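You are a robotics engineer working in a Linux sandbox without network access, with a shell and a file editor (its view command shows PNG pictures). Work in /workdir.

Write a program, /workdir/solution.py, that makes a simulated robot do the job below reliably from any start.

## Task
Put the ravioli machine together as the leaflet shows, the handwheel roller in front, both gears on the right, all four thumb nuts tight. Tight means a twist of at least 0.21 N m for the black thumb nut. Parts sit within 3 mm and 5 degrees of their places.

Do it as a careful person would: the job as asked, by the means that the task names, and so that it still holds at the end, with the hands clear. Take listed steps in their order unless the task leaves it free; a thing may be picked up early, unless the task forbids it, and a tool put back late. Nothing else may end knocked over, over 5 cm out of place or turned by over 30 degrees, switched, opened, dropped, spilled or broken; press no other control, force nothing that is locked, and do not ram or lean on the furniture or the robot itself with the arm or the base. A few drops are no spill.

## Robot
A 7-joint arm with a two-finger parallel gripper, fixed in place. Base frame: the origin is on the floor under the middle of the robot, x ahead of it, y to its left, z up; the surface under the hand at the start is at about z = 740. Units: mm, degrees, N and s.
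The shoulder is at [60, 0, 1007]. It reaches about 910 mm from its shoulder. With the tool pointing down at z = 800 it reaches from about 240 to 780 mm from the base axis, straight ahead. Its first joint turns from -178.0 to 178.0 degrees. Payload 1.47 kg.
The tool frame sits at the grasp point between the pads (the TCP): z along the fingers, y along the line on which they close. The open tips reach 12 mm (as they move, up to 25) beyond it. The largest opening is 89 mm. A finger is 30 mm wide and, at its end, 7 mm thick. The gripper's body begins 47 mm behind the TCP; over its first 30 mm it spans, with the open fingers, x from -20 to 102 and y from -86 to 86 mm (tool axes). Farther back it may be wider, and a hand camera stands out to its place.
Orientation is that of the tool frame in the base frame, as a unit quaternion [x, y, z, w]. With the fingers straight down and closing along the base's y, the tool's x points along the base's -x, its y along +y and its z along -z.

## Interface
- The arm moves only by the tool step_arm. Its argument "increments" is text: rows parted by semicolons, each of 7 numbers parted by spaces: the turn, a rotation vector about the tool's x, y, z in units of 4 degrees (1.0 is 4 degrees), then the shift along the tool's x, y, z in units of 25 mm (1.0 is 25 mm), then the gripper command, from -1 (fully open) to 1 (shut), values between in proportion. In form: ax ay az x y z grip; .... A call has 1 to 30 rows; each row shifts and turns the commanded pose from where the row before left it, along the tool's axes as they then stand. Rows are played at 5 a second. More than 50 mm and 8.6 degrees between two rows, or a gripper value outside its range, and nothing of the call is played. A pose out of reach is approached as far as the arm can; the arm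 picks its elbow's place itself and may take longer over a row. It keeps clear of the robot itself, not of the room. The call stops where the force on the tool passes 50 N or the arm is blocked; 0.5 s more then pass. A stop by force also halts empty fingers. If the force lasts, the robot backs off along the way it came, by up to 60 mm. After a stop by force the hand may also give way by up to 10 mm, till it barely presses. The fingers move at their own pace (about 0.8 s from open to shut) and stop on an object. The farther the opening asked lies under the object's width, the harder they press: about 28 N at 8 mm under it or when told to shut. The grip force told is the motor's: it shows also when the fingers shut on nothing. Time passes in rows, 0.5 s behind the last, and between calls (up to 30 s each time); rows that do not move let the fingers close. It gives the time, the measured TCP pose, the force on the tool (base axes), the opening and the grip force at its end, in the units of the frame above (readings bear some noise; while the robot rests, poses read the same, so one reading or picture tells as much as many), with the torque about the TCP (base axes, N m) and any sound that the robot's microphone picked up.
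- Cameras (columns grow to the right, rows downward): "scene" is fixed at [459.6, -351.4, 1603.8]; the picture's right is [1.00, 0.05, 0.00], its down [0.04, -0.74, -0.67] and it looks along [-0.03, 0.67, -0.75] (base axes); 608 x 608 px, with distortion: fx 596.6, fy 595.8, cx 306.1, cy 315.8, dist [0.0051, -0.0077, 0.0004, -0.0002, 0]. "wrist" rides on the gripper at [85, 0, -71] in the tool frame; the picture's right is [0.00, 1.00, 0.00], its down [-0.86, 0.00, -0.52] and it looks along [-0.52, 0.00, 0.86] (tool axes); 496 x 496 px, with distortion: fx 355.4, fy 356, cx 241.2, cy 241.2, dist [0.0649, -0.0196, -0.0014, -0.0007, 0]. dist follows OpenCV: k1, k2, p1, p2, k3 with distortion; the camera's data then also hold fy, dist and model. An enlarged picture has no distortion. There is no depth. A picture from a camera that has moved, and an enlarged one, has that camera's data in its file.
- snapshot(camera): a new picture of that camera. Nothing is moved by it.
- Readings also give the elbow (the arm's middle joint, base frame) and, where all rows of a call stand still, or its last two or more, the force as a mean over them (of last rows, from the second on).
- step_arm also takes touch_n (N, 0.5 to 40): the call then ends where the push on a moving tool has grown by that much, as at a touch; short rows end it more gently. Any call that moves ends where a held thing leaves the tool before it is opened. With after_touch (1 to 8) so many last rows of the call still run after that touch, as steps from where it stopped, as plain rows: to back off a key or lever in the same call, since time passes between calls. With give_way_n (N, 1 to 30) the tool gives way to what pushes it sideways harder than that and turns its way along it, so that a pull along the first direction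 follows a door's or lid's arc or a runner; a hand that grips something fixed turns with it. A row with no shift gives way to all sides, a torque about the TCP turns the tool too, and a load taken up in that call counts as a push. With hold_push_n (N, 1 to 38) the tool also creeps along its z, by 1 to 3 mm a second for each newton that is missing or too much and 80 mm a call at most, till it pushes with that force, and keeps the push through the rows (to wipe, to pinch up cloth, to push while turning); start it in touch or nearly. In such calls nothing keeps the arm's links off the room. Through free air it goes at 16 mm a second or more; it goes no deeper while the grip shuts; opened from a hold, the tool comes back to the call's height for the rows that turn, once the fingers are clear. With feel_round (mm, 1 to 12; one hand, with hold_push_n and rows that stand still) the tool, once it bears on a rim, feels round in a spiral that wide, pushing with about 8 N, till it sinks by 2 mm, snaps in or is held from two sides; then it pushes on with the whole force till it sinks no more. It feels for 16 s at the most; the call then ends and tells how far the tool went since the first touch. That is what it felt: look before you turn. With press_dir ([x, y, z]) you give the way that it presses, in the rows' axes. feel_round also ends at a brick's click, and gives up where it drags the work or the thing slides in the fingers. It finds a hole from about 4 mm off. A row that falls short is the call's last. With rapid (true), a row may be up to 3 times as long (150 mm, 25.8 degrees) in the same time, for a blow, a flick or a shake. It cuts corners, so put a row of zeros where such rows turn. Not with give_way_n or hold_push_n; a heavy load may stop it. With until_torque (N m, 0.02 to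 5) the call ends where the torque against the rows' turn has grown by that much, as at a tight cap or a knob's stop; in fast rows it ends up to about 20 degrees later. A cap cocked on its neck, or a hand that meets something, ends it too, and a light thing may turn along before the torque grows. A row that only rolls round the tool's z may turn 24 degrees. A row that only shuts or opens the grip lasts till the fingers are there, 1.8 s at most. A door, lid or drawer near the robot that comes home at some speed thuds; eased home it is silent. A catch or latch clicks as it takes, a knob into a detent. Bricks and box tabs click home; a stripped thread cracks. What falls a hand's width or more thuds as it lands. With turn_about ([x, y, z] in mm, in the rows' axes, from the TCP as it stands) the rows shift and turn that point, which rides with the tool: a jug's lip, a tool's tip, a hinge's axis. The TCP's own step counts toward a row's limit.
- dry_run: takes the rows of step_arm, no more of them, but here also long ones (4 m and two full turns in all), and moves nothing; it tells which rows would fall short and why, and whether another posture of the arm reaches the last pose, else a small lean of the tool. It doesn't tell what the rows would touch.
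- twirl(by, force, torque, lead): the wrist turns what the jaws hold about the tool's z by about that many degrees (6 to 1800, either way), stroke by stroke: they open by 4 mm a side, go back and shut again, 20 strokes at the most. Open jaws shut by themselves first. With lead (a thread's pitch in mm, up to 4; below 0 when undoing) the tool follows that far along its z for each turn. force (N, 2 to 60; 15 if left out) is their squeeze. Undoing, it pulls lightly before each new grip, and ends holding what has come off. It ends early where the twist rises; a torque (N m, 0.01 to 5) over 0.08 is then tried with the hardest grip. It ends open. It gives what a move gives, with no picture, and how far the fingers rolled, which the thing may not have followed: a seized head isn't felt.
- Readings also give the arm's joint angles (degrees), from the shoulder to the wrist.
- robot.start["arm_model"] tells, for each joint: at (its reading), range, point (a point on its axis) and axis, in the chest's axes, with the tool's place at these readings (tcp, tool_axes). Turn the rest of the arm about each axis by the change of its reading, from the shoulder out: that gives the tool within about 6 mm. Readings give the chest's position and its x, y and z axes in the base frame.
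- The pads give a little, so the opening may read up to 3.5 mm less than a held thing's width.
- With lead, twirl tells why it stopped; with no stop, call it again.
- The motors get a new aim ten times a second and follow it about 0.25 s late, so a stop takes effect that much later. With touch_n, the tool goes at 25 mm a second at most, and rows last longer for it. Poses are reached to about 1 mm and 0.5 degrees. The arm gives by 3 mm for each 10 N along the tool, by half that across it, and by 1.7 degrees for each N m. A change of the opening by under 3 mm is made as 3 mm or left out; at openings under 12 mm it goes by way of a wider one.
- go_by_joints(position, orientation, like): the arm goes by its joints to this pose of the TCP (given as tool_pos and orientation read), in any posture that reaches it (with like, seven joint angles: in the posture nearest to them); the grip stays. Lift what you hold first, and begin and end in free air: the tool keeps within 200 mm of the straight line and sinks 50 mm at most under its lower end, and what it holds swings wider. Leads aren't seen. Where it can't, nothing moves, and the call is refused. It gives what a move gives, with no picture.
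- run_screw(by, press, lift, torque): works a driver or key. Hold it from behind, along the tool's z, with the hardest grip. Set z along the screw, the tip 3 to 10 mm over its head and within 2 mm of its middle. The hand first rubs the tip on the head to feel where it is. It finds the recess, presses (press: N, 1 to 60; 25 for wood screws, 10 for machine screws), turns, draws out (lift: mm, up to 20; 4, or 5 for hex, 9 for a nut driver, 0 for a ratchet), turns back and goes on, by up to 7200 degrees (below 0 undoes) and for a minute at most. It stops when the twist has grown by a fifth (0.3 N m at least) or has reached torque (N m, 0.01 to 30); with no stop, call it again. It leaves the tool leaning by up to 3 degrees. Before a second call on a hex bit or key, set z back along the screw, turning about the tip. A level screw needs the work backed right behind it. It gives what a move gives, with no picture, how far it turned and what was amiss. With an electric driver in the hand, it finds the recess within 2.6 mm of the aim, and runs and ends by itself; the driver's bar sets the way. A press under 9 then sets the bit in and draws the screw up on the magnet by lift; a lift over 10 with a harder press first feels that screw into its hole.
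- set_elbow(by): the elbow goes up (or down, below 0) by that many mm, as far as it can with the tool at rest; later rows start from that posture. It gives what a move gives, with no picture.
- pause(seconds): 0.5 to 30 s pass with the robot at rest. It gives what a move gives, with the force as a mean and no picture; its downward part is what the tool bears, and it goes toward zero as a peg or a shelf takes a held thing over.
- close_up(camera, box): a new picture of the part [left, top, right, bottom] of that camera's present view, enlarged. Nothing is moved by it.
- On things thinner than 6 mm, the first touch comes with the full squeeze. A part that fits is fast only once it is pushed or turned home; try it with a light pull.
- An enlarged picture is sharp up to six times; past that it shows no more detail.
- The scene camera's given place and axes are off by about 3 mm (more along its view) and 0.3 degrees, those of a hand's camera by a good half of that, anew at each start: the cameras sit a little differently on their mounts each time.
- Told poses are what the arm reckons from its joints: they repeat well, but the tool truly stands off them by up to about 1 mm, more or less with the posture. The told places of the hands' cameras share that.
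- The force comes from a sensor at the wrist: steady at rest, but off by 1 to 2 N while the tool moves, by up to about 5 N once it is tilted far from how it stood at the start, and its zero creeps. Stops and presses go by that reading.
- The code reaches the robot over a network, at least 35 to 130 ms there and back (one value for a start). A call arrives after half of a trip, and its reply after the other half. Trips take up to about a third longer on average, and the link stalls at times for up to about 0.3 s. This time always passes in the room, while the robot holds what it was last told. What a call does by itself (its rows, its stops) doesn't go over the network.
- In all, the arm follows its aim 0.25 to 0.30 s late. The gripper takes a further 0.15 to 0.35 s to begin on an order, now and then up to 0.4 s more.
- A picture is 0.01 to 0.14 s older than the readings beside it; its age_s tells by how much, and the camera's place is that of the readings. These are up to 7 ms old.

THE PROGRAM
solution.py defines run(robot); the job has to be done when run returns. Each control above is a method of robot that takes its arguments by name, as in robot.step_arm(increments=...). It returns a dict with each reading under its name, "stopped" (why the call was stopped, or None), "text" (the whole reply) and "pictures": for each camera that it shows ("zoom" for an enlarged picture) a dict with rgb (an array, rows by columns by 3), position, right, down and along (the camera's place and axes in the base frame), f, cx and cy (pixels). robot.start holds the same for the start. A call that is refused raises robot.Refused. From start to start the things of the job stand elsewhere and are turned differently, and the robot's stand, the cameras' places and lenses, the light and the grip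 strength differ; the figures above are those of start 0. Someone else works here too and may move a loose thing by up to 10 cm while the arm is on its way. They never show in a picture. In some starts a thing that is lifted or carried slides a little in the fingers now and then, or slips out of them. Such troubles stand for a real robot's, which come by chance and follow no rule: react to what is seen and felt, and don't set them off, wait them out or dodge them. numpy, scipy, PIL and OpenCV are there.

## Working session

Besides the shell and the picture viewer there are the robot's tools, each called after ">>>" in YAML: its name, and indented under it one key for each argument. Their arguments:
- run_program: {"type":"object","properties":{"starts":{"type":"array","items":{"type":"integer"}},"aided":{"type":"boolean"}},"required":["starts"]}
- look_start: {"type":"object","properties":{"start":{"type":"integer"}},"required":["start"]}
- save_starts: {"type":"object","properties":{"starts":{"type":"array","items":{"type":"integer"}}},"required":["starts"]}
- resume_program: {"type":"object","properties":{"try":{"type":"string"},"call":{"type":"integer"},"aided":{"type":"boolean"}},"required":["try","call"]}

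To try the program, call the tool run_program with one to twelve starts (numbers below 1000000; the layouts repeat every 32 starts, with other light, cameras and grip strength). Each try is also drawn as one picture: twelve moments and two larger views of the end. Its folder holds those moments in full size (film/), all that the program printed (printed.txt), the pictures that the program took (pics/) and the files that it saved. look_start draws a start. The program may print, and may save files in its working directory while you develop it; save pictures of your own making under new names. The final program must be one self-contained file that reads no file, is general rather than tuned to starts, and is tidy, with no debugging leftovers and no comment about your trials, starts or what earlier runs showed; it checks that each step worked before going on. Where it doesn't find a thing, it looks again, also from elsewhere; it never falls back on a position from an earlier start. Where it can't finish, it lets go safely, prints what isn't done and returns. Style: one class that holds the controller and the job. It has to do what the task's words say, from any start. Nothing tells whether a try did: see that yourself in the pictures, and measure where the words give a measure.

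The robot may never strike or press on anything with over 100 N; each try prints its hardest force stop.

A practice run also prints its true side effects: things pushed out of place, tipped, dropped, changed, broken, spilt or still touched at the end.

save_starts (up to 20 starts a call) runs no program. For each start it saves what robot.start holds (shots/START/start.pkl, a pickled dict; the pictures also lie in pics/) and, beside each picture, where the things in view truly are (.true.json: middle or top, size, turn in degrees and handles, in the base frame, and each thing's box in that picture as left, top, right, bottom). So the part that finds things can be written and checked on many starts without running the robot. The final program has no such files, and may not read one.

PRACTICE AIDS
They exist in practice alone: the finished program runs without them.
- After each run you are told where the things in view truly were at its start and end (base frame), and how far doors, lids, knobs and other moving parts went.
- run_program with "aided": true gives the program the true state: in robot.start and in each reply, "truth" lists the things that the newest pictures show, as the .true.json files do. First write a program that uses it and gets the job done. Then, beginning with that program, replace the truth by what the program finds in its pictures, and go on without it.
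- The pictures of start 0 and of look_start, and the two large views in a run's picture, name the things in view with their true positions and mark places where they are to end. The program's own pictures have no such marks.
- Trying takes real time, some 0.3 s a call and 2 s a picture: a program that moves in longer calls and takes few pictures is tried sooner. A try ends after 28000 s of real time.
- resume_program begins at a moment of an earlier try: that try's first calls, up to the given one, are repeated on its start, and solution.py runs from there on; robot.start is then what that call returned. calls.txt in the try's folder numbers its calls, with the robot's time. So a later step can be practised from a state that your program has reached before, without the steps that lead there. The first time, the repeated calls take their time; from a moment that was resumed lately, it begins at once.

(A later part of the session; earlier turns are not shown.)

```bash
cd /workdir/src; cat p5_kit.py p6_plan.py
```

```text
# ---------------------------------------------------------------------------
# The kit: how each thing lies, how it can be held, and where it goes

def spins(axis, count):
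    return [turn(axis, 360 * index / count) for index in range(count)]


def pinch(edge, closing, entry, width, bites, offsets=(0,), steepest=60, cost=0.0, firm=True):
    """Grips on a body of this width, entered from the middle of one of its edges.  The fingers'
    foremost corner goes as deep as the bite; the first bite is the best.  A grip that is not
    firm will only do for moving the part to a better spot."""
    base = pose_of([np.cross(closing, entry), closing, entry], edge)
    pitches = range(-steepest, steepest + 1, 15)
    grips = []
    for bite, offset, pitch, flip in itertools.product(bites, offsets, pitches, spins(Z, 2)):
        sin = np.sin(np.radians(pitch))
        tips = base @ shift(offset + 15.5 * sin, 0, bite - 16 * abs(sin)) @ turn(Y, pitch) @ flip
        grips.append(Record(
            tool=tips @ shift(z=-fingertip(width)), width=width, firm=firm,
            cost=cost + abs(pitch) / 18 + abs(bite - bites[0]) / 6 + abs(offset) / 20))
    return grips


def roll_over(edge, down, aside, width):
    """Slanting grips to roll a part over one of its edges.  The fingers stay clear of the two
    faces that meet there, which look down and aside."""
    grips = []
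    for angle, flip in itertools.product(np.radians((30, 45, 60)), spins(Z, 2)):
        sin, cos, closing = np.sin(angle), np.cos(angle), np.cross(down, aside)
        entry = cos * down + sin * aside
        tips = edge - (2.5 + 16 * sin) * down - (2.5 + 16 * cos) * aside
        tool = pose_of([np.cross(closing, entry), closing, entry], tips) @ flip
        grips.append(Record(tool=tool @ shift(z=-fingertip(width)), width=width, firm=False, cost=3))
    return grips


def askew(size, rest, shallow=(4,)):
    """Grips from above, at any heading, on a block of this size that lies as rest says."""
    length, breadth, height = np.abs(rest[:3, :3]) @ size
    grips = []
    for spin in spins(Z, 24)[:12]:
        width = round(np.abs(spin[:2, 0]) @ (length, breadth))
        grips += pinch(apply(rest, size[2] / 2 * Z) + height / 2 * Z, spin[:3, 0], -Z, width,
                       height - np.array(shallow), cost=2, firm=False)
    for grip in grips:
        grip.tool = inverse(rest) @ grip.tool
    return grips


def lying(kind, axis, *angles):
    """A part turned by each of these angles and set down on the table."""
    points = np.vstack([surface(solid, 2) for solid in SHAPES[kind].solids])
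    poses = []
    for angle in angles:
        turned = apply(turn(axis, angle), points)
        poses.append(shift(*-turned[:, :2].mean(0), -turned[:, 2].min()) @ turn(axis, angle))
    return poses


BEARING_RESTS = [np.eye(4), shift(z=22) @ turn(X, 180), shift(-11, 0, 12.5) @ turn(Y, 90),
                 shift(0, 11, 16.5) @ turn(X, 90)]
NUT_RESTS = [np.eye(4), shift(z=19) @ turn(X, 180),
             shift(0, 12, 13.4) @ turn(X, 90) @ turn(Z, 22.5)]


def bearing_grips():
    grips = pinch(11 * Z + 16.5 * Y, X, -Y, 25, (19, 14), cost=1)
    grips += pinch(11 * Z + 12.5 * X, Y, -X, 33, (19,), cost=2)
    for edge, entry in ((22 * Z, -Z), (0 * Z, Z)):
        grips += pinch(edge, X, entry, 25, (14, 17, 11, 8)) + pinch(edge, Y, entry, 33, (17, 14))
        grips += roll_over(22 * Z - edge + 16.5 * Y, entry, Y, 25)
        grips += roll_over(22 * Z - edge + 12.5 * X, entry, X, 33)
    for rest in BEARING_RESTS:
        grips += askew((25, 33, 22), rest, (4, 9) if rest[2, 2] > 0.9 else (4,))
    return grips


def roller_grips():
    return pinch(0 * Z, Y, -Z, 52, (14, 9, 5), (0, -20, 20), 30)


def guard_grips():
    grips = pinch(50 * Z, Y, -Z, 4, (12, 17, 9), (0, -25, 25, -50, 50))
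    for steepest in (7, 30):
        grips += pinch(25 * Z + 2 * Y, Z, -Y, 50, (3.2,), (0, -35, 35, -68, 68), steepest, cost=4)
    return grips


def bar_grips():
    return (pinch(12 * Z, X, -Z, 24, (8.5,), (0, -20, 20, -40, 40), 45)
            + pinch(28 * Z, Y, -Z, 8, (14,), steepest=45, cost=5)
            + pinch((12, 0, 6), Z, -X, 12, (10,), (-23, 23, -40, 40), 45, firm=False))


def nut_grips():
    """The pads bear on two lobes each.  To be turned, a nut is held along its axis."""
    closing, other = turn(Z, 22.5)[:3, :2].T
    on_its_side = askew((27, 27, 19), NUT_RESTS[2] @ turn(Z, -22.5))
    for grip in on_its_side:
        grip.tool = turn(Z, -22.5) @ grip.tool
    return (on_its_side + pinch(19 * Z, closing, -Z, 27, (15,), steepest=0)
            + pinch(19 * Z, closing, -Z, 27, (15, 11), firm=False)
            + pinch(0 * Z, closing, Z, 27, (15,), firm=False)
            + pinch(12 * Z + 13.4 * other, closing, -other, 27, (20,), cost=1, firm=False)
            + roll_over(13.4 * other, -Z, other, 27) + roll_over(19 * Z + 13.4 * other, Z, other, 27))


def pan_grips():
    return (pinch((0, 73.5, 20), Y, -Z, 3, (13, 16), (0, -20, 20, -40, 40), 45)
            + pinch((63.5, 0, 20), X, -Z, 3, (13, 16), (0, -20, 20, -40, 40), 45))


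def hopper_grips():
    slant = unit((0, -11.5, -64.4))
    return (pinch(65 * Z, Y, -Z, 56, (20,), (0, -20, 20))
            + pinch((0, 26.5, 65), np.cross(X, slant), slant, 3, (18,), (0, -20, 20), cost=1)
            + pinch((51.5, 0, 65), X, -Z, 3, (15,), cost=2)
            + pinch((0, 14, 1.5), Z, -Y, 3, (18,), (-76, 76), 45, firm=False))


def kit(count, headings, cell, height=0, grips=(), twins=spins(Z, 2), rests=(np.eye(4),),
        brinks=(), squeeze=8, drop=0, landing=(0, 0, 0), rocks=(0,), button=None):
    """count, headings, cell, height: how many there are, and how to search for them.
    twins: turns that leave the part as it is.  rests: how it can lie on the table.
    brinks: how it can be set on an edge, to topple the right way up.
    squeeze: how far under its width the jaws are told to go while they carry it.
    drop: how far it may slide into its seat after the fingers let go.
    landing: where it is let go, from its seat.  rocks: how the pads may lean to it.
    button: where a finger can press it down."""
    return Record(count=count, headings=headings, cell=cell, usual=shift(z=height), grips=grips,
                  twins=np.array(twins), rests=list(rests), brinks=list(brinks), squeeze=squeeze,
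                  drop=drop, landing=shift(*landing), rocks=rocks, button=button)


def bearing_kit(**more):
    return kit(4, range(0, 180, 10), 1.5, grips=bearing_grips(), squeeze=4, rests=BEARING_RESTS,
               rocks=(0, -5, 5, -10, 10, -15, 15), **more)


def roller_kit():
    return kit(1, range(0, 360, 3), 2.5, 36, roller_grips(), spins(X, 48), [shift(z=26)], drop=3,
               button=(0, 0, 25))


KIT = {
    'frame': kit(1, range(0, 180, 2), 3.0),
    'leaflet': kit(1, range(-30, 31, 2), 4.0),
    'handwheel roller': roller_kit(),
    'plain roller': roller_kit(),
    'cradle': kit(1, range(0, 180, 3), 2.5),
    'guard': kit(2, range(0, 180, 2), 2.0, 6, guard_grips(), drop=15, button=(0, 0, 49),
                 rocks=(0, -4, 4, -7, 7, -10, 10, -13, 13, -17, 17),
                 rests=[np.eye(4), shift(0, 25, 2) @ turn(X, 90)]),
    'rack': kit(1, range(0, 180, 4), 2.5),
    'pan': kit(1, range(0, 180, 3), 2.5, grips=pan_grips(), landing=(0, -22, 4)),
    'hopper': kit(1, range(0, 180, 3), 2.0, grips=hopper_grips(),
                  rests=lying('hopper', X, 0, 80)),
    'bar': kit(2, range(0, 180, 3), 2.0, grips=bar_grips(), button=(0, 0, 27),
               rests=lying('bar', Y, 0, 90, 120), brinks=lying('bar', Y, 48)),
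    'blue bearing': bearing_kit(drop=16, button=(0, 0, 21)),
    'white bearing': bearing_kit(),
    'nut': kit(4, range(0, 45, 11), 1.5, grips=nut_grips(), twins=spins(Z, 8), squeeze=4,
               landing=(0, 0, 8), rests=NUT_RESTS)}


def corners(y, z):
    return [shift(85 * side, y * end, z) for side in SIDES for end in (1, -1)]


# The leaflet's steps, in the frame's axes: x to the right, y to the back.
STEPS = [('pan', [shift(z=8)]),
         ('white bearing', corners(26.5, 76)),
         ('plain roller', [shift(0, 26.5, 98)]),
         ('handwheel roller', [shift(0, -26.5, 98)]),
         ('blue bearing', corners(26.5, 98)),
         ('guard', [shift(0, 60, 68), shift(0, -60, 68)]),
         ('bar', [shift(-85, 0, 120), shift(85, 0, 120)]),
         ('nut', corners(60, 132)),
         ('hopper', [shift(z=132)])]


# ---------------------------------------------------------------------------
# Planning

RETREATS = (90.0, 60.0, 35.0)
LIFT = 45.0
REGRIP = 7.0
LEAST_GAP = 0.7
FREE_AIR = 25.0
FLOOR = box(both(2000), both(2000), (0, TABLE))
LEAFLET_ROOM = box(both(350), (170, 500), (0, 310))
# Moves into free air: up, back along the fingers, toward the robot, and leaning outward.
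STEPS_OUT = np.array([step for step in itertools.product(
    (0, 25, 55, 95, 150, 220), (0, 45, 100), (0, 35, 80, -40, -90), (0, 15, 35, -20, -45))
    if abs(step[2]) <= step[0] + step[1]])


def raised_floor(height):
    return moved(FLOOR, shift(z=height))


def raised(pose, height):
    return shift(z=height) @ pose


def gaps_at(solids, hull, poses, most=30.0):
    """The gap between a hull and the solids at each of the poses."""
    poses = np.asarray(poses)
    centres, radii = hull
    points = centres @ poses[:, :3, :3].transpose(0, 2, 1) + poses[:, None, :3, 3]
    low, high = points.min((0, 1)), points.max((0, 1))
    extent = (solids[:, 12:15, None] * np.abs(solids[:, 3:12].reshape(-1, 3, 3))).sum(1)
    near = np.abs(solids[:, :3] - (low + high) / 2) < (high - low) / 2 + extent + most + radii.max()
    return clearances(solids[near.all(1)], points, radii, most)


def free_height(solids, hull, pose, margin):
    """How far over the pose the hull is clear of the solids for good."""
    heights = np.arange(0, 200, 4.0)
    tight = gaps_at(solids, hull, [raised(pose, height) for height in heights], margin) < margin
    return heights[tight].max(initial=0) + 4


def standoff(arm, tool):
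    """The pose drawn back along the fingers, as far as the arm easily can."""
    poses = np.array([tool @ shift(z=-back) for back in RETREATS])
    fine = np.isfinite(strain(arm, postures(arm, poses)))
    return poses[fine.argmax() if fine.any() else -1]


def stepped_out(arm, pose, step):
    lift, back, pull, lean = step
    inward = unit((arm.shoulder - pose[:3, 3]) * (1, 1, 0))
    result = turn(np.cross(Z, inward), lean) @ pose
    result[:3, 3] = pose[:3, 3] + lift * Z - back * pose[:3, 2] + pull * inward
    return result


def exits(arm, solids, hull, pose):
    """Poses in free air that a straight move joins to this one: a few at a time, ever farther."""
    def margins(poses):
        joints = postures(arm, np.array(poses))
        known = np.nan_to_num(joints)
        spare = np.where(np.isnan(joints[:, 0]), -np.inf, arm.stretch - stretch(arm, known))
        return joints, np.c_[gaps_at(solids, hull, poses), spare,
                             clearances(solids, *arm_spheres(arm, known))]

    least = np.minimum(margins([pose])[1][0] - 1, (10, 4, 5))
    lengths = np.abs(STEPS_OUT) @ (1, 1.5, 1.2, 4)
    for low, high in itertools.pairwise((-1, 0, 30, 60, 100, 160, 230, 320, 450, 800)):
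        chosen = np.flatnonzero((low < lengths) & (lengths <= high))
        chosen = chosen[np.argsort((lengths - 1.1 * STEPS_OUT[:, 0])[chosen])]
        poses = [stepped_out(arm, pose, step) for step in STEPS_OUT[chosen]]
        joints, room = margins(poses)
        easy = np.isfinite(strain(arm, joints))
        clear = (index for index in np.flatnonzero((room > (FREE_AIR, 4, 5)).all(1))
                 if (margins([stepped_out(arm, pose, part * STEPS_OUT[chosen[index]])
                              for part in np.linspace(0.1, 0.9, 7)])[1] >= least).all())
        yield [Record(pose=poses[index], joints=joints[index], easy=easy[index],
                      length=lengths[chosen[index]]) for index in itertools.islice(clear, 2)]


def free_swing(arm, solids, hull, first, last):
    line = np.linspace(first, last, int(np.abs(last - first).max() / 3) + 2)
    return (clearances(solids, *arm_spheres(arm, line)).min() > 5
            and gaps_at(solids, hull, forward(arm, line)[0]).min() > FREE_AIR - 5)


def way_between(arm, solids, hull, pose, goal, joints):
    """The nearest exits from the pose and from the goal that a free swing of the joints links."""
    starts, ends = [], []
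    for new_starts, new_ends in zip(exits(arm, solids, hull, pose), exits(arm, solids, hull, goal)):
        new_ends = [end for end in new_ends if end.easy]
        starts += new_starts
        pairs = [*itertools.product(starts, new_ends), *itertools.product(new_starts, ends)]
        ends += new_ends
        for start, end in sorted(pairs, key=lambda pair: pair[0].length + pair[1].length):
            roll = joints[6] + (start.joints[6] - joints[6] + 180) % 360 - 180
            first = np.r_[start.joints[:6], roll] if start.length else np.array(joints)
            if free_swing(arm, solids, hull, first, end.joints):
                return start, end
    return None


def make_place(arm, kind, pose, is_seat=False, rocks=(0,)):
    """All ways to hold a part at this pose, with what each asks of the arm.  Rows are the
    part's twins and leans, columns its grips; check_hold adds the cost of a tight squeeze."""
    grips = KIT[kind].grips
    pads = shift(z=18)
    leans = np.array([pads @ turn(X, angle) @ inverse(pads) for angle in rocks])
    tools = pose @ KIT[kind].twins[:, None, None] @ np.array([grip.tool for grip in grips])
    tools = (tools @ leans[:, None]).reshape(-1, len(grips), 4, 4)
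    cost, rocked = np.full(tools.shape[:2], np.inf), np.tile(np.abs(rocks), len(KIT[kind].twins))
    maybe, over = tools[..., 2, 2] < -0.3, LIFT
    stays_cocked = [grip.firm and grip.width > 10 for grip in grips]
    maybe[np.ix_(rocked > 0, stays_cocked)] = False
    if is_seat:
        maybe = (tools[..., 2, 2] < 0.05) & [grip.firm for grip in grips]
        over = min(70, TABLE + 165 - pose[2, 3])
    for lift, back, share in ((0, 0, 0.5), (0, RETREATS[-1], 0.25), (over, 0, 0.25)):
        more = strain(arm, postures(arm, raised(tools[maybe], lift) @ shift(z=-back)))
        cost[maybe] = np.nan_to_num(cost[maybe], posinf=0) + share * more
        maybe = np.isfinite(cost)
    cost += rocked[:, None] ** 1.5 / 2
    return Record(kind=kind, pose=pose, is_seat=is_seat, tools=tools, cost=cost, holds={})


def opening_for(place, grip):
    return max(grip.width + 6, 13) if place.is_seat else max(grip.width + 10, 20)


def hand_gaps(solids, opening, tools):
    """The hand's gap at each pose; the table, whose height is well known, may come closer."""
    centres, radii = hull = hand_shape(opening).hull
    tools = np.asarray(tools)
    lowest = (tools[:, 2, :3] @ centres.T - radii).min(1) + tools[:, 2, 3]
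    return np.minimum(gaps_at(solids, hull, tools, 10), 2 * (lowest - TABLE))


def check_hold(arm, solids, place, grip, tool):
    """The cost of the squeeze that the hand gets into here, and how far over the place it has
    to let go."""
    opening = opening_for(place, grip)
    drops = np.arange(KIT[place.kind].drop * place.is_seat, -1, -1.5).clip(0)
    if hand_gaps(solids, opening, [raised(tool, drops[0])])[0] < LEAST_GAP:
        return np.inf, 0
    gaps = np.minimum.accumulate(hand_gaps(solids, opening, [raised(tool, drop) for drop in drops]))
    costs = np.where(gaps < LEAST_GAP, np.inf, 4 * np.exp(-gaps / 2.5) + 0.2 * drops)
    backward = np.array([tool @ shift(z=-back) for back in (0, 12, *RETREATS)])
    part = moved(SHAPES[place.kind].solids, place.pose)
    spare = min(gaps_at(part, hand_shape(opening).hull, backward, 5).min(),
                clearances(solids, *arm_spheres(arm, postures(arm, tool[None])))[0])
    for index in sorted({0, costs.argmin()}, reverse=True) if spare > LEAST_GAP else []:
        upward = [raised(tool, drops[index] + lift) for lift in (12, 28, 48, 70, 100)]
        gap = min(spare, hand_gaps(solids, opening, raised(backward[1:], drops[index])).min(),
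                  hand_gaps(solids, grip.width, upward).min())
        if gap > LEAST_GAP:
            return costs[index] + 2 * np.exp(-gap), drops[index]
    return np.inf, 0


def best_route(source, stages, seat):
    """The cheapest way from the source to the seat, laid down three times at most: its cost, and
    the place and grip of each taking and laying."""
    effort = np.array([grip.cost for grip in KIT[seat.kind].grips])
    table = np.array([stage.cost.min(0) for stage in stages])
    held, laid = [source.cost.min(0) + effort], []
    for _ in range(3 if stages else 0):
        laid.append(held[-1] + table)
        held.append((laid[-1].min(1)[:, None] + table).min(0) + effort + REGRIP)
    totals = np.array(held) + seat.cost.min(0)
    regrips, grip = np.unravel_index(totals.argmin(), totals.shape)
    route = [(seat, grip)]
    for costs in laid[:regrips][::-1]:
        stage = (costs.min(1) + table[:, grip]).argmin()
        route += [(stages[stage], grip), (stages[stage], costs[stage].argmin())]
        grip = route[-1][1]
    return totals.min(), [(source, grip)] + route[::-1]


def plan(arm, solids, source, stages, seat, limit=np.inf):
    """The cost of the best route whose holds are all clear, and its first taking and laying."""
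    while True:
        cost, route = best_route(source, stages, seat)
        if cost >= limit:
            return np.inf, None, None
        holds = [(place, (place.cost[:, grip].argmin(), grip)) for place, grip in route]
        unchecked = [(place, key) for place, key in holds if key not in place.holds]
        if not unchecked:
            return (cost, *(place.holds[key] for place, key in holds[:2]))
        place, key = unchecked[-1 if unchecked[-1][0] is seat else 0]
        grip, tool = KIT[place.kind].grips[key[1]], place.tools[key]
        more, drop = check_hold(arm, solids, place, grip, tool)
        place.cost[key] += more
        twin = KIT[place.kind].twins[key[0] * len(KIT[place.kind].twins) // len(place.tools)]
        place.holds[key] = Record(grip=grip, tool=tool, drop=drop, is_seat=place.is_seat,
                                  place=place.pose @ twin, opening=opening_for(place, grip))


def stages_for(arm, solids, kind, region):
    """Free places on the table, inside the outline region, to lay a part down and grip anew."""
    xs, ys = (np.arange(low, high, 25.0) for low, high in zip(region.min(0), region.max(0)))
    spots = np.array([(x, y, TABLE + 8) for x in xs for y in ys
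                      if cv2.pointPolygonTest(region, (x, y), False) > 0])
    size = np.linalg.norm(SHAPES[kind].hull[0][:, :2], axis=1).max()
    merit = (clearances(solids, spots[:, None], 0.0, size + 70)
             - 0.15 * np.abs(np.linalg.norm(spots[:, :2] - arm.shoulder[:2], axis=1) - 520))
    poses = []
    for _ in range(3):
        x, y, _ = spots[merit.argmax()]
        merit[np.hypot(spots[:, 0] - x, spots[:, 1] - y) < 100] = -np.inf
        poses += [shift(x, y, TABLE) @ spin @ rest for spin in spins(Z, 10)
                  for rest in KIT[kind].rests + KIT[kind].brinks]
    free = gaps_at(solids, SHAPES[kind].hull, poses) > 10
    return [make_place(arm, kind, pose) for pose in itertools.compress(poses, free)]
```

```bash
cd /workdir/src; cat p3_vision.py; cat ../my/devrun.py
```

```text
# ---------------------------------------------------------------------------
# Vision

def make_view(picture, camera, cover):
    """A picture with its edges and colours; cover holds the solids of the hand."""
    rgb = np.asarray(picture['rgb'], np.float32)
    soft = cv2.GaussianBlur(rgb, (0, 0), 0.8)
    tone = 100 * np.log(soft + 30)
    slopes = [cv2.Sobel(tone, -1, dx, 1 - dx, scale=1 / 8) for dx in (1, 0)]
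    return Record(camera=camera, cover=cover, size=np.array(rgb.shape[1::-1]), slopes=slopes,
                  colours=colour_maps(soft), dist=picture.get('dist', np.zeros(5)),
                  focal=np.array([picture['f'], picture.get('fy', picture['f'])]),
                  centre=np.array([picture['cx'], picture['cy']]) - 0.5)


def colour_maps(rgb):
    """How much each pixel has of each colour, judged against the grey of the table."""
    pixels = rgb[::4, ::4].reshape(-1, 3)
    grey = pixels[(np.ptp(pixels, axis=1) < 0.3 * pixels.max(1)) & (pixels.max(1) > 55)]
    red, green, blue = np.moveaxis(rgb / (np.median(grey, 0) if len(grey) else 128), 2, 0) + 0.05
    light = (red + green + blue) / 3

    def ramp(value, none, full):
        return np.clip((value - none) / (full - none), 0, 1).astype(np.float32)

    plain = ramp(np.abs(red - blue) / light, 0.6, 0.35)
    warm = ramp(green / red, 0.42, 0.55)
    return {'red': ramp(green / red, 0.62, 0.45) * ramp(blue / red, 0.7, 0.5),
            'blue': ramp(red / blue, 0.7, 0.5),
            'yellow': warm * ramp(blue / green, 0.68, 0.48),
            'wood': warm * ramp(blue / red, 0.75, 0.6),
            'white': plain * ramp(light, 1.0, 1.35),
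            'black': plain * ramp(light, 0.9, 0.6)}


def project(view, points):
    """Pixels of the points, and which of them fall into the picture."""
    local = apply(inverse(view.camera), points)
    x, y = (local[:, :2] / np.maximum(local[:, 2:], 1)).T
    k1, k2, p1, p2, k3 = view.dist
    r2 = np.minimum(x * x + y * y, 1.5)
    gain = 1 + r2 * (k1 + r2 * (k2 + r2 * k3))
    pixels = np.c_[x * gain + 2 * p1 * x * y + p2 * (r2 + 2 * x * x),
                   y * gain + 2 * p2 * x * y + p1 * (r2 + 2 * y * y)] * view.focal + view.centre
    return pixels, (local[:, 2] > 20) & ((pixels > 4) & (pixels < view.size - 5)).all(1)


def ray(view, pixel):
    return unit(view.camera[:3, :3] @ np.r_[(pixel - view.centre) / view.focal, 1])


def pick(image, pixels):
    pixels = np.asarray(pixels, np.float32)
    return cv2.remap(image, pixels[..., 0], pixels[..., 1], cv2.INTER_LINEAR,
                     borderMode=cv2.BORDER_REPLICATE)


def outline(form, eye):
    """Edge points of a shape that it does not hide itself, seen from the eye (its own axes)."""
    points, ways = [form.points], [form.ways]
    for start, end, radius in form.tubes:
        axis = unit(np.subtract(end, start))
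        toward = np.cross(np.cross(axis, eye - start), axis)
        lean = min(radius / (np.linalg.norm(toward) + 1e-9), 1)
        for side in SIDES:
            out = unit(toward) * lean + side * np.cross(axis, unit(toward)) * np.sqrt(1 - lean ** 2)
            more = samples(np.array([[start, end]]) + radius * out, form.spacing)
            points.append(more[0])
            ways.append(more[1])
    points, ways = np.vstack(points), np.vstack(ways)
    keep = ~hidden(form.walls, points, eye, -0.5) & (np.abs((unit(eye - points) * ways).sum(1)) < 0.97)
    return points[keep], ways[keep]


def in_sight(view, points, others):
    seen = project(view, points)[1]
    eye = view.camera[:3, 3]
    seen[seen] = ~(hidden(view.cover, points[seen], eye, 1.0) | hidden(others, points[seen], eye, -0.3))
    return seen


def in_the_way(view, form, pose, solids):
    """Those of the solids that could hide a part of the shape."""
    eye = view.camera[:3, 3]
    middle = apply(pose, form.points.mean(0))
    size = np.linalg.norm(form.points - form.points.mean(0), axis=1).max()
    way = middle - eye
    part = np.clip((solids[:, :3] - eye) @ way / (way @ way), 0, 1)
    off = np.linalg.norm(solids[:, :3] - eye - part[:, None] * way, axis=1)
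    return solids[off < size + np.linalg.norm(solids[:, 12:15], axis=1)]


def visible_edges(view, form, pose, others):
    points, ways = outline(form, apply(inverse(pose), view.camera[:3, 3]))
    seen = in_sight(view, apply(pose, points), in_the_way(view, form, pose, others))
    return points[seen], ways[seen]


def edge_offsets(view, points, ways, reach):
    """For each edge point: how many pixels away the picture has such an edge, how sure
    that is, and the pixels per mm that a move of the point makes toward it."""
    pixels = project(view, points)[0]
    tangent = unit(project(view, points + 0.2 * ways)[0] - pixels)
    normal = np.c_[-tangent[:, 1], tangent[:, 0]]
    steps = np.arange(-reach - 0.5, reach + 0.6, 0.5)
    line = pixels[:, None] + normal[:, None] * steps[:, None]
    gx, gy = (pick(slope, line) for slope in view.slopes)
    across, lengthwise = (np.linalg.norm(gx * way[:, None, :1] + gy * way[:, None, 1:], axis=2)
                          for way in (normal, tangent))
    strength = np.maximum(across - 1.2 * lengthwise, 0)[:, 1:-1]
    peak = (across[:, 1:-1] >= across[:, 2:]) & (across[:, 1:-1] > across[:, :-2])
    merit = peak * np.sqrt(strength) * np.exp(-(steps[1:-1] / reach) ** 2)
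    rows, best = np.arange(len(points)), merit.argmax(1)
    before, at, after = (across[rows, best + k] for k in range(3))
    offset = steps[best + 1] + 0.25 * np.clip((before - after) / np.minimum(before - 2 * at + after, -1e-6), -2, 2)
    sure = np.clip((strength * peak)[rows, best] / 6 - 0.25, 0, 1)
    local = apply(inverse(view.camera), points)
    pull = np.c_[normal, -(normal * local[:, :2]).sum(1) / local[:, 2]] * view.focal[0] / local[:, 2:]
    return offset, sure, pull @ view.camera[:3, :3].T


def sensitivity(points, pull, basis):
    """Pixels per mm and per degree of a move along and about the axes of the basis."""
    spin = np.radians(np.cross(points - basis[:3, 3], pull))
    return np.c_[pull @ basis[:3, :3], spin @ basis[:3, :3]]


def nudge(step):
    return shift(*step[:3]) @ turn(step[3:], 1)


def robust_step(rows, offsets, sure, stiffness, so_far, reach):
    """The least-squares step, with little weight on edges that belong to something else."""
    step = np.zeros(len(stiffness))
    for scale in np.maximum(0.5, reach * 0.6 ** np.arange(1, 7)):
        weight = sure / (1 + ((offsets - rows @ step) / scale) ** 2)
        step = np.linalg.solve(rows.T @ (rows * weight[:, None]) + np.diag(stiffness),
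                               rows.T @ (weight * offsets) - stiffness * so_far)
    return step


def fit(form, pose, views, others, slack, basis=None, reaches=(6, 4, 3, 2, 2)):
    """Fit a shape to the pictures.  slack tells how far it may be off along and about the
    axes of the basis (the base's axes at its origin, if left out)."""
    basis = shift(*pose[:3, 3]) if basis is None else basis
    in_basis = inverse(basis) @ pose
    stiffness = 3 / np.maximum(slack, 1e-3) ** 2
    total = np.zeros(6)
    for count, reach in enumerate(reaches):
        if count in (0, 2):
            edges = [(view, *visible_edges(view, form, pose, others)) for view in views]
        found = []
        for view, points, ways in edges:
            if len(points):
                points = apply(pose, points)
                offsets, sure, pull = edge_offsets(view, points, ways @ pose[:3, :3].T, reach)
                found.append((sensitivity(points, pull, basis @ shift(*total[:3])), offsets, sure))
        if not found:
            break
        total += robust_step(*map(np.concatenate, zip(*found)), stiffness, total, reach)
        pose = basis @ nudge(total) @ in_basis
    return pose


def balance(ways):
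    """Weights that let the few edges across a long part count beside the many along it."""
    group = np.abs(ways).argmax(1)
    weights = (np.bincount(group)[group] + 0.03 * len(ways)) ** -0.6
    return weights / weights.mean()


def judge(form, pose, views, others):
    """How well the pictures bear out a shape at this pose: the share of its edges and of its
    colours that is there, and how much of it is in sight (1 for a whole view from above)."""
    edges, colours = [np.empty(0)], [np.empty(0)]
    for view in views:
        points, ways = visible_edges(view, form, pose, others)
        if not len(points):
            continue
        offsets, sure, pull = edge_offsets(view, apply(pose, points), ways @ pose[:3, :3].T, 3)
        allowed = np.maximum(1.2, 0.7 * np.linalg.norm(pull, axis=1))
        edges.append(balance(ways) * sure * np.exp(-0.5 * (offsets / allowed) ** 2))
        eye = apply(inverse(pose), view.camera[:3, 3])
        for name, skin in form.skins.items():
            skin = apply(pose, skin[~hidden(form.walls, skin, eye, -1.2)])
            skin = skin[in_sight(view, skin, in_the_way(view, form, pose, others))]
            if len(skin):
                colours.append(pick(view.colours[name], project(view, skin)[0][:, None])[:, 0])
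    edges, colours = np.concatenate(edges), np.concatenate(colours)
    return Record(edges=edges.sum() / max(len(edges), 1),
                  colour=colours.mean() if len(colours) else 1.0,
                  seen=len(edges) / len(outline(form, 500 * Z)[0]))


def open_pixels(view, others):
    """1 where neither the hand nor one of the other solids is in the picture."""
    mask = np.ones(view.size[::-1], np.float32)
    for solid in np.vstack([view.cover, others]):
        corners = surface(solid, solid[12] if solid[15] else 200, -0.5)
        corners = corners[apply(inverse(view.camera), corners)[:, 2] > 15]
        if len(corners) > 2:
            pixels = np.clip(project(view, corners)[0], -4000, 4000)
            cv2.fillConvexPoly(mask, cv2.convexHull(pixels.round().astype(np.int32)), 0)
    return mask


BINS = 12


def evidence(views, masks, grid, colours):
    """For a level grid of points: how much the pictures show an edge running each of BINS
    ways there, and each of the colours."""
    size = grid.shape[:2]
    total, weight = np.zeros((BINS + len(colours), *size), np.float32), np.zeros(size, np.float32)
    angles = np.arange(BINS) * np.pi / BINS
    for view, mask in zip(views, masks):
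        pixels, inside = project(view, grid.reshape(-1, 3))
        pixels, inside = pixels.reshape(*size, 2).astype(np.float32), inside.reshape(size)
        seen = pick(mask, pixels) * inside
        if not seen.any():
            continue
        gx, gy = (pick(slope, pixels) for slope in view.slopes)
        per_y, per_x = (unit(step).astype(np.float32) for step in np.gradient(pixels, axis=(0, 1)))
        dx, dy = (gx * per[..., :1] + gy * per[..., 1:] for per in (per_x, per_y))
        xx, xy, yy = (dx * dx).sum(2), (dx * dy).sum(2), (dy * dy).sum(2)
        power = xx + yy + 1e-6
        sure = np.clip(np.sqrt(power) / 7 - 0.25, 0, 1)
        for index, angle in enumerate(angles):
            sin, cos = np.float32(np.sin(angle)), np.float32(np.cos(angle))
            share = (xx * sin * sin - 2 * xy * sin * cos + yy * cos * cos) / power
            total[index] += seen * sure * np.clip(5 * share - 3.7, 0, 1)
        for index, name in enumerate(colours):
            total[BINS + index] += seen * pick(view.colours[name], pixels)
        weight += seen
    total /= weight + 0.1
    clutter = total[:BINS].mean(0)
    for layer in total[:BINS]:
        layer[:] = cv2.dilate(layer, np.ones((2, 2))) * 0.5 + 0.5 * cv2.dilate(layer, np.ones((3, 3))) - 0.7 * clutter
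    return total


def probes_of(form, rest):
    """What to look for where: (point, an edge's heading or a colour's name, weight).
    Around a coloured body, its colour counts against it."""
    eye = apply(inverse(rest), 3000 * Z)
    points, ways = outline(form, eye)
    points, ways = apply(rest, points), ways @ rest[:3, :3].T
    flat = np.flatnonzero(np.abs(ways[:, 2]) < 0.5)
    shares = np.cumsum(balance(ways[flat])) / len(flat)
    chosen = flat[np.searchsorted(shares, np.linspace(0.005, 0.995, 100))]
    probes = [(points[index], np.arctan2(ways[index, 1], ways[index, 0]), times / 100)
              for index, times in zip(*np.unique(chosen, return_counts=True))]
    skins = {name: apply(rest, skin[~hidden(form.walls, skin, eye, -1.2)])
             for name, skin in form.skins.items()}
    for name, skin in skins.items():
        if len(skin):
            weight = 0.5 * len(skin) / sum(map(len, skins.values()))
            some = skin[::max(1, len(skin) // 25)]
            probes += [(point, name, weight / len(some)) for point in some]
            xs, ys, _ = np.linspace(skin.min(0) - 9, skin.max(0) + 9, 3).T
            probes += [(np.array([xs[i], ys[j], skin[:, 2].max()]), name, -weight / 10)
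                       for i, j in np.ndindex(3, 3) if (i, j) != (1, 1)]
    return probes


def search(form, rest, views, others, area, headings, count, cell):
    """The likeliest poses of a shape that lies as rest says.  area is a pose on the table
    with the limits of x and y in its axes."""
    origin, *limits = area
    probes, names = probes_of(form, rest), list(form.skins)
    rim = int(max(np.hypot(*point[:2]) for point, _, _ in probes) / cell) + 2
    x, y = (low + cell * np.arange(-rim, (high - low) // cell + rim + 1) for low, high in limits)
    plane = apply(origin, np.stack(np.broadcast_arrays(x, y[:, None], 0), -1))
    masks = [open_pixels(view, others) for view in views]
    heights = np.array([point[2] for point, _, _ in probes])
    storeys = np.round(heights / (2.5 * cell))
    layers = {storey: evidence(views, masks, plane + heights[storeys == storey].mean() * Z, names)
              for storey in set(storeys)}

    rows, columns = len(y) - 2 * rim, len(x) - 2 * rim
    best, best_heading = np.full((rows, columns), -1, np.float32), np.zeros((rows, columns))
    for heading in headings:
        spin = turn(Z, heading)[:2, :2] / cell
        score = np.zeros((rows, columns), np.float32)
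        for (point, what, weight), storey in zip(probes, storeys):
            index = (BINS + names.index(what) if isinstance(what, str)
                     else round((what + np.radians(heading)) / np.pi * BINS) % BINS)
            column, row = (round(value) + rim for value in spin @ point[:2])
            cv2.scaleAdd(layers[storey][index, row:row + rows, column:column + columns],
                         weight, score, score)
        best_heading[score > best] = heading
        best = np.maximum(best, score)

    found = []
    for _ in range(count):
        row, column = np.unravel_index(best.argmax(), best.shape)
        found.append((best[row, column], origin @ shift(x[column + rim], y[row + rim])
                      @ turn(Z, best_heading[row, column]) @ rest))
        cv2.circle(best, (int(column), int(row)), 6, -1, -1)
    return found


def calibrate(views, sightings):
    """The frame's pose and the error of the camera's mount, from views on all sides and the
    pose that the frame seems to have in each."""
    form, total, pose = SHAPES['frame'], np.zeros(12), sightings[0]
    stiffness = 3 / np.array([20, 20, 0.05, 0.001, 0.001, 5, 2, 2, 3, 0.25, 0.25, 0.25]) ** 2
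    for reach in (40, 6, 4, 3, 2, 2, 2):
        found = []
        for view, sighting in zip(views, sightings):
            view = Record(**{**vars(view), 'camera': view.camera @ nudge(total[6:])})
            local, ways = visible_edges(view, form, pose, solids_of([]))
            points = apply(pose, local)
            offsets, sure, pull = edge_offsets(view, points, ways @ pose[:3, :3].T, reach)
            if reach > 6:
                offsets = ((apply(sighting, local) - points) * pull).sum(1)
            rows = np.c_[sensitivity(points, pull, pose), -sensitivity(points, pull, view.camera)]
            found.append((rows, offsets, sure))
        total += robust_step(*map(np.concatenate, zip(*found)), stiffness, total, reach)
        pose = sightings[0] @ nudge(total[:6])
    return pose, nudge(total[6:])
"""dev harness: logs every call and the key measures; optional short cuts"""
import sys; sys.path.insert(0,'/workdir/my')
import contextlib, traceback, time, pickle, importlib, os
import numpy as np, cv2
np.set_printoptions(precision=1,suppress=True,linewidth=220,floatmode='fixed')
KIND={'white lower bearing':'white bearing','blue upper bearing':'blue bearing','catch pan':'pan','yellow finger guard':'guard','clamp bar':'bar','filling hopper':'hopper','black thumb nut':'nut','plain roller':'plain roller','handwheel roller':'handwheel roller'}
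SKIP=('time_s','tool_pos','orientation','wrist_force','torque','opening','gripper_force','joint angles','elbow','chest position','chest axes','truth','mean force','joints allow','stops so far')
def make(core,quick=0,resume=None,then=None,drops=None):
    C=core
    def six(P): return '%s %s'%(P[:3,3],C.rotation_vector(P))
    mv=C.make_view
    def make_view(p,*a):
        v=mv(p,*a); v.rgb=p['rgb']; return v
    C.make_view=make_view
    class Dev(C.Assembler):
        n=0; npic=0; shots=[]
        def inF(s,P): return C.inverse(s.frame)@P if s.frame is not None else P
        def call(s,control,**a):
            s.n+=1; old=s.state
            try: return super().call(control,**a)
            finally:
                r=s.state
                if control=='snapshot': s.npic+=1
                elif r is not old:
                    extra=[l for l in r['text'].split('\n') if not l.startswith(SKIP) and 'as much as was asked' not in l]
                    print('   #%d %.0fs %s%s %s F%s w%.1f%s %s'%(s.n,r['time_s'],control[:5],'t' if 'touch_n' in a else 'FEEL' if 'feel_round' in a else '',s.inF(s.tool)[:3,3],np.array(r['wrist_force']),r['opening'],' TOUCH' if 'as much as' in (r['stopped'] or '') else '',extra or ''))
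                else: s.n-=1; print('REFUSED',control,np.array(a.get('like',[])),'from',np.array(s.state['joint angles']))
        def look(s):
            v=super().look(); v.n=s.n; s.last=v
            p=s.state['pictures']['wrist']; os.makedirs('sh',exist_ok=True)
            pickle.dump(dict(n=s.n,picture={**p,'rgb':cv2.imencode('.jpg',p['rgb'],[1,97,cv2.IMWRITE_JPEG_SAMPLING_FACTOR,cv2.IMWRITE_JPEG_SAMPLING_FACTOR_444])[1]},tool=s.tool,opening=s.state['opening'],mount=s.mount,truth=s.state.get('truth'),frame=s.frame,
                things=[(t.kind,t.pose.copy(),t.placed,t is s.held) for t in s.things]),open('sh/%03d.pkl'%s.n,'wb'))
            return v
        def true(s,kind,pose):
            T=[t for t in s.state.get('truth') or [] if KIND.get(t['name'])==kind]
            if not T: return ''
            c=C.apply(pose,(C.SHAPES[kind].hull[0].min(0)+C.SHAPES[kind].hull[0].max(0))/2)
            t=min(T,key=lambda t:np.linalg.norm(t['centre']-c))
            return 'TRUE-ours %s tilt %s'%(s.frame[:3,:3].T@(t['centre']-c),t['tilt'])
        def note(s,name,things):
            v=s.last; k=2; im=cv2.resize(v.rgb[:,:,::-1],None,fx=k,fy=k,interpolation=cv2.INTER_CUBIC)
            for kind,pose,others in things:
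                pts,_=C.visible_edges(v,C.SHAPES[kind],pose,others)
                if len(pts):
                    for x,y in (C.project(v,C.apply(pose,pts))[0]+0.5)*k-0.5: cv2.circle(im,(int(round(x)),int(round(y))),1,(0,255,0),-1)
            cv2.imwrite('n%03d_%s.jpg'%(s.n,name.replace(' ','')),im)
        def gather(s,views,area,upset,*a):
            old=list(s.things); t=time.process_time(); r=super().gather(views,area,upset,*a)
            new=[t for t in s.things if not any(t is o for o in old)]
            print('gather %d views %.0fs:'%(len(views),time.process_time()-t),' '.join('%s%s%s'%(t.kind[:3],s.inF(t.pose)[:3,3].round().astype(int),'' if t.pose[2,2]>.99 else 'up%s'%t.pose[2,:3]) for t in new),'lacking',[k for k in C.KIT if s.lacking(k)])
            if views and len(new)<6: s.note('gather',[(t.kind,t.pose,s.walls(t)) for t in new])
            return r
        def measure_frame(s,pose):
            r=super().measure_frame(pose); print('frame',six(s.frame) if r else 'Error','mount',six(s.mount)); return r
        def install(s,kind,seat,doubt):
            keep={k:v for k,v in vars(s).items() if k not in('robot','last')}; keep['state']={k:v for k,v in s.state.items() if k!='pictures'}
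            pickle.dump(keep,open('state_%03d.pkl'%s.n,'wb')); s.last_state=s.n
            return super().install(kind,seat,doubt)
        def recover(s,kind,seat):
            s.call('snapshot',camera='scene')
            T=[t for t in s.state.get('truth') or [] if KIND.get(t['name'])==kind]
            print('RECOVER spot',C.apply(C.inverse(s.frame),s.spot),'truth',' '.join('%s/%s'%(C.apply(C.inverse(s.frame),t['centre']).round().astype(int),t['tilt']) for t in T))
            if drops and s.lacking(kind) and not s.held:
                known=[C.apply(t.pose,C.SHAPES[kind].hull[0].mean(0)) for t in s.things if t.kind==kind]
                new=[t for t in T if all(np.linalg.norm(t['centre']-k)>16 for k in known)]
                V=[]; at=np.r_[(new[0]['centre'] if new else s.spot)[:2],C.TABLE+10]
                for d,sl in ((330,10),(330,10),(380,25),(380,25)): V+=s.view_of(at,d,V,sl)
                pickle.dump(dict(kind=kind,views=[v.n for v in V],truth=new,spot=s.spot,state=s.last_state),open('case_%03d.pkl'%s.n,'wb'))
                print('CASE',s.n,kind,[(C.apply(C.inverse(s.frame),t['centre']).round(),t['tilt']) for t in new])
            super().recover(kind,seat)
        def choose(s,parts,seat,doubt):
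            t=time.process_time(); a,b,part=r=super().choose(parts,seat,doubt)
            print('== #%d %s -> %s  from %s w%d c%.1f tilt%.0f | %s drop %.1f tilt%.0f (%.0fs cpu)'%(s.n,part.kind,s.inF(seat)[:3,3],s.inF(part.pose)[:3,3],a.grip.width,a.grip.cost,np.degrees(np.arccos(min(1,-a.tool[2,2]))),'seat' if b.is_seat else 'STAGE',b.drop,np.degrees(np.arccos(min(1,-b.tool[2,2]))),time.process_time()-t))
            return r
        def line_up(s,part,hold):
            old=part.pose; n=s.npic
            try: r=super().line_up(part,hold); return r
            finally:
                if s.npic>n:
                    print('line_up moved',six(C.inverse(old)@part.pose),'credit %.2f'%C.credit(part.kind,part.pose,[s.last],s.walls(part)),s.true(part.kind,part.pose))
                    s.note('line_'+part.kind,[(part.kind,part.pose,s.walls(part))])
        def sight_held(s,view):
            old=s.in_hand; super().sight_held(view); p=s.held
            d=C.shift(z=-18)@s.in_hand@C.inverse(old)@C.shift(z=18)
            print('in hand moved',six(d),'credit %.2f'%C.credit(p.kind,p.pose,[view],s.walls(p)),s.true(p.kind,p.pose))
            s.note('held_'+p.kind,[(p.kind,p.pose,s.walls(p)),('frame',s.frame,s.walls(s.things[0]))])
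        def frame_error(s,view):
            e=super().frame_error(view); print('frame error',six(C.inverse(s.frame)@e@s.frame)); return e
        def sits(s,part,seat):
            if part.kind=='nut' and s.skipped: part.pose,part.placed=seat,True; return True
            sf=C.seat_fit
            def seat_fit(kind,at,views,others):
                sure,pose=r=sf(kind,at,views,others)
                print('SEEN%d %s off'%(len(views),kind),six(C.inverse(at)@pose),'credit %.2f'%sure,s.true(kind,seat))
                s.note('seen_'+kind,[(kind,pose,others)]); return r
            C.seat_fit=seat_fit
            try: return super().sits(part,seat)
            finally: C.seat_fit=sf
        def tighten(s):
            s.skipped=sum(t.kind=='nut' and t.placed for t in s.things)>=4-quick
            if not s.skipped: return super().tighten()
            s.held=None; return True
        # fault injection (practice only): the harness opens the fingers by itself
        armed=None
        def fumble(s):
            part=s.held; print('FUMBLE',part.kind,'at',s.inF(part.pose)[:3,3])
            g=1-(s.opening+7)/44.4; s.n+=1; s.armed=None
            s.robot.step_arm(increments='0 0 0 0 0 0 %.3f; 0 0 0 0 0 0 %.3f; 0 0 0 0 0 -0.4 %.3f'%(g,g,g))
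            s.step([np.zeros(6)]*3)
        def lift(s,part,hold):
            if s.armed==0:
                s.move(C.raised(s.tool,s.rng.uniform(30,42)),touch=20); s.fumble()
            super().lift(part,hold)
        def swing(s,pose,joints):
            if s.armed and s.held:
                f=max(s.armed-0.25,0)/0.75; q=np.array(s.state['joint angles']); q=q+f*(joints-q); s.armed=None
                if f: super().swing(C.forward(s.arm,q[None])[0][0],q)
                s.fumble()
            super().swing(pose,joints)
        def drill(s):
            s.rng=np.random.default_rng(int(abs(s.robot.start['pictures']['wrist']['f'])*1e3)+drops.get('seed',0))
            s.find_frame(); s.survey(); s.region=cv2.convexHull(np.float32([t.pose[:2,3] for t in s.things]))[:,0]
            for kind,seat in s.to_do():
                if kind not in drops: continue
                if not s.loose(kind): continue
                try:
                    times,low,high=drops[kind]
                    for k in range(times):
                        s.armed=max(s.rng.uniform(low,high),0)
                        for _ in range(4):
                            try: s.install(kind,seat,0)
                            except C.Setback as e:
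                                print('Setback:',e); s.recover(kind,seat)
                                if 'can take' in str(e) or not s.loose(kind): raise
                            if s.armed is None: break
                    s.armed=None
                    if any(k==kind and np.allclose(x,seat) for k,x in s.to_do()): s.fill(kind,seat)
                except C.Setback as e: print('SKIP',kind,e); s.armed=None
    def run(robot):
        with open('log.txt','w',buffering=1) as f, contextlib.redirect_stdout(f):
            t=time.time()
            if resume:
                d=Dev.__new__(Dev); vars(d).update(pickle.load(open(resume,'rb'))); d.robot=robot; d.state={**d.state,**robot.start}
            else: d=Dev(robot)
            try: (then or (Dev.drill if drops else Dev.assemble))(d)
            except C.Setback as e: print('GIVE UP',e)
            except Exception: traceback.print_exc(file=f)
            try: d.finish()
            except Exception: traceback.print_exc(file=f)
            print('END robot %.0fs wall %.0fs'%(d.state['time_s'],time.time()-t))
    run.Dev=Dev
    return run
```

```bash
cd /workdir; cat solution.py | head -40; ls runs/031_start41 | head -30; tail -5 runs/031_start41/log.txt; cat src/p1_geometry.py
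```

```text
import sys; sys.path.insert(0,'/workdir/my')
import core as C, devrun, numpy as np, cv2
def then(s):
    s.find_frame(); s.survey(); s.region=cv2.convexHull(np.float32([t.pose[:2,3] for t in s.things]))[:,0]
    V=[]
    for k in range(2): V+=s.view_of(C.apply(s.frame,(0,0,10)),250,V,15); s.note('base',[('frame',s.frame,s.walls(s.things[0]))])
    step=s.step
    def traced(rows,**o):
        r=step(rows,**o)
        if np.linalg.norm(s.inF(s.tool)[:3,3])<170:
            T=[t for t in s.robot.snapshot(camera='wrist').get('truth') or [] if t['name']=='catch pan']
            for t in T: print('      PAN',C.apply(C.inverse(s.frame),t['centre']),{k:v for k,v in t.items() if k in('turn','tilt','size')})
        return r
    s.step=traced
    s.install(*s.to_do()[0],0)
run = devrun.make(C, then=then)
calls.txt
film
film.png
log.txt
n034_gather.jpg
n036_base.jpg
n038_base.jpg
pics
printed.txt
sh
solution.py
state_038.pkl
    ~~~~~~~~~~~^^^^^^^^^^^^^^^^^^^^^^^^^^^^^^^^^^^^^^
AttributeError: Can't get local object 'then.<locals>.traced'
   #39 92s go_by [-25.2 -26.8 424.6] F[-0.2  0.2 -0.4] w88.8 
Not done: pan, white bearing, white bearing, white bearing, white bearing, plain roller, handwheel roller, blue bearing, blue bearing, blue bearing, blue bearing, guard, guard, bar, bar, nut, nut, nut, nut, hopper.
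END robot 92s wall 103s
"""Put the ravioli machine together as the leaflet shows.

The program fits shape models to the edges in the hand camera's pictures, plans
each grip against those shapes and the arm's reach, sets each part in under a
force guard and looks again to see that it sits.  Units: mm, degrees, N.
"""
import itertools
from contextlib import suppress
from functools import lru_cache
from types import SimpleNamespace as Record

import cv2
import numpy as np
from scipy.spatial.transform import Rotation

TABLE = 740.0
X, Y, Z = np.eye(3)
SIDES = (-1, 1)


# ---------------------------------------------------------------------------
# Poses (4 x 4 matrices)

def shift(x=0.0, y=0.0, z=0.0):
    pose = np.eye(4)
    pose[:3, 3] = x, y, z
    return pose


def turn(axis, degrees):
    pose = np.eye(4)
    pose[:3, :3] = cv2.Rodrigues(np.radians(degrees) * np.asarray(axis, float))[0]
    return pose


def pose_of(axes, origin):
    """The pose whose x, y and z axes are the rows of axes."""
    pose = shift(*origin)
    pose[:3, :3] = Rotation.from_matrix(np.transpose(axes)).as_matrix()
    return pose


def inverse(pose):
    return np.linalg.inv(pose)


def apply(pose, points):
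    return np.asarray(points, float) @ pose[:3, :3].T + pose[:3, 3]


def unit(vectors):
    vectors = np.asarray(vectors, float)
    return vectors / (np.linalg.norm(vectors, axis=-1, keepdims=True) + 1e-12)


def rotation_vector(pose):
    return Rotation.from_matrix(pose[..., :3, :3]).as_rotvec(degrees=True)


def apart(first, second):
    """Distance and angle between two poses."""
    step = inverse(first) @ second
    return np.linalg.norm(step[:3, 3]), np.linalg.norm(rotation_vector(step))


# ---------------------------------------------------------------------------
# Solids: rows of centre (3), axes (9), half sizes (3) and 1 for a cylinder

def box(xs, ys, zs, is_round=0):
    limits = np.sort([xs, ys, zs], axis=1).astype(float)
    return np.r_[limits.mean(1), np.eye(3).ravel(), np.diff(limits)[:, 0] / 2, is_round][None]


def moved(solids, pose):
    solids = solids.copy()
    solids[:, :3] = apply(pose, solids[:, :3])
    solids[:, 3:12] = (solids[:, 3:12].reshape(-1, 3, 3) @ pose[:3, :3].T).reshape(-1, 9)
    return solids


def along(start, end, across=X):
    """A pose at start whose z axis points to end, and the distance to end."""
    way = np.subtract(end, start, dtype=float)
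    side = unit(np.cross(way, across if abs(unit(way) @ across) < 0.9 else np.roll(across, 1)))
    return pose_of([np.cross(side, unit(way)), side, unit(way)], start), np.linalg.norm(way)


def rod(start, end, radius):
    pose, length = along(start, end)
    return moved(box((-radius, radius), (-radius, radius), (0, length), 1), pose)


def beam(start, end, wide, thick, beyond=0):
    """A box from start to end that is wide along x."""
    pose, length = along(start, end)
    return moved(box((-wide / 2, wide / 2), (-thick / 2, thick / 2),
                     (-beyond, length + beyond)), pose)


def distance(solid, points):
    """Signed distance of the points from one solid."""
    local = np.abs((points - solid[:3]) @ solid[3:12].reshape(3, 3).T)
    if solid[15]:
        local[:, 0] = np.hypot(local[:, 0], local[:, 1])
        local[:, 1] = 0
    local -= solid[12:15]
    outside = np.maximum(local, 0)
    return np.sqrt(np.einsum('ij,ij->i', outside, outside)) + np.minimum(local.max(1), 0)


def clearances(solids, points, radii, most=30.0):
    """Least gap to the solids for each set of spheres (sets x spheres x 3), up to most."""
    flat = points.reshape(-1, 3)
    sizes = np.broadcast_to(radii, points.shape[:2]).ravel()
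    owner = np.repeat(np.arange(len(points)), points.shape[1])
    gaps = np.full(len(points), float(most))
    columns, reach = np.ascontiguousarray(flat.T), sizes + most
    for solid in solids:
        extent = solid[12:15] @ np.abs(solid[3:12].reshape(3, 3))
        near = np.flatnonzero(np.abs(columns[0] - solid[0]) < extent[0] + reach)
        for axis in (2, 1):
            near = near[np.abs(columns[axis, near] - solid[axis]) < extent[axis] + reach[near]]
        if len(near):
            np.minimum.at(gaps, owner[near], distance(solid, flat[near]) - sizes[near])
    return gaps


def hidden(solids, points, eye, grow):
    """Which points lie behind one of the solids (grown by so much), seen from the eye."""
    if not len(solids) or not len(points):
        return np.zeros(len(points), bool)
    axes = solids[:, 3:12].reshape(-1, 3, 3).transpose(0, 2, 1)
    half = np.maximum(solids[:, None, 12:15] + grow, 0.05)
    start = (points - solids[:, None, :3]) @ axes
    way = (eye - points) @ axes + 1e-9
    first, second = (-half - start) / way, (half - start) / way
    enter, leave = np.minimum(first, second).max(2), np.maximum(first, second).min(2)
    a = (way[..., :2] ** 2).sum(2)
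    b = (way[..., :2] * start[..., :2]).sum(2)
    root = np.sqrt(np.maximum(b * b - a * ((start[..., :2] ** 2).sum(2) - half[..., 0] ** 2), 0))
    is_round = solids[:, 15:] > 0
    enter = np.where(is_round, np.maximum(enter, (-b - root) / a), enter)
    leave = np.where(is_round, np.minimum(leave, (-b + root) / a), leave)
    return ((enter < leave) & (leave > 0) & (enter < 1)).any(0)


def surface(solid, spacing, inset=0.0):
    """Points on the surface of one solid."""
    half = np.maximum(solid[12:15] - inset, 0.01)
    steps = [np.linspace(-1, 1, int(np.ceil(2 * h / spacing)) + 1) for h in half]
    grid = np.stack(np.meshgrid(*steps), -1).reshape(-1, 3)
    grid = grid[np.abs(grid).max(1) > 0.999]
    if solid[15]:
        flat = grid[:, :2]
        flat *= np.abs(flat).max(1, keepdims=True) / (np.hypot(*flat.T)[:, None] + 1e-9)
    return (grid * half) @ solid[3:12].reshape(3, 3) + solid[:3]


def spheres(solids, finest=4.0):
    """Centres and radii of spheres that line the solids, the coarser the bulkier."""
    centres, radii = [], []
    for solid in solids:
        thinnest = solid[12:15].min()
        radius = 0.0 if thinnest < 5 else min(0.6 * thinnest, 10.0)
        centres.append(surface(solid, max(finest, 1.5 * radius), 0.85 * radius))
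        radii.append(np.full(len(centres[-1]), radius))
    return np.vstack(centres), np.concatenate(radii)
```

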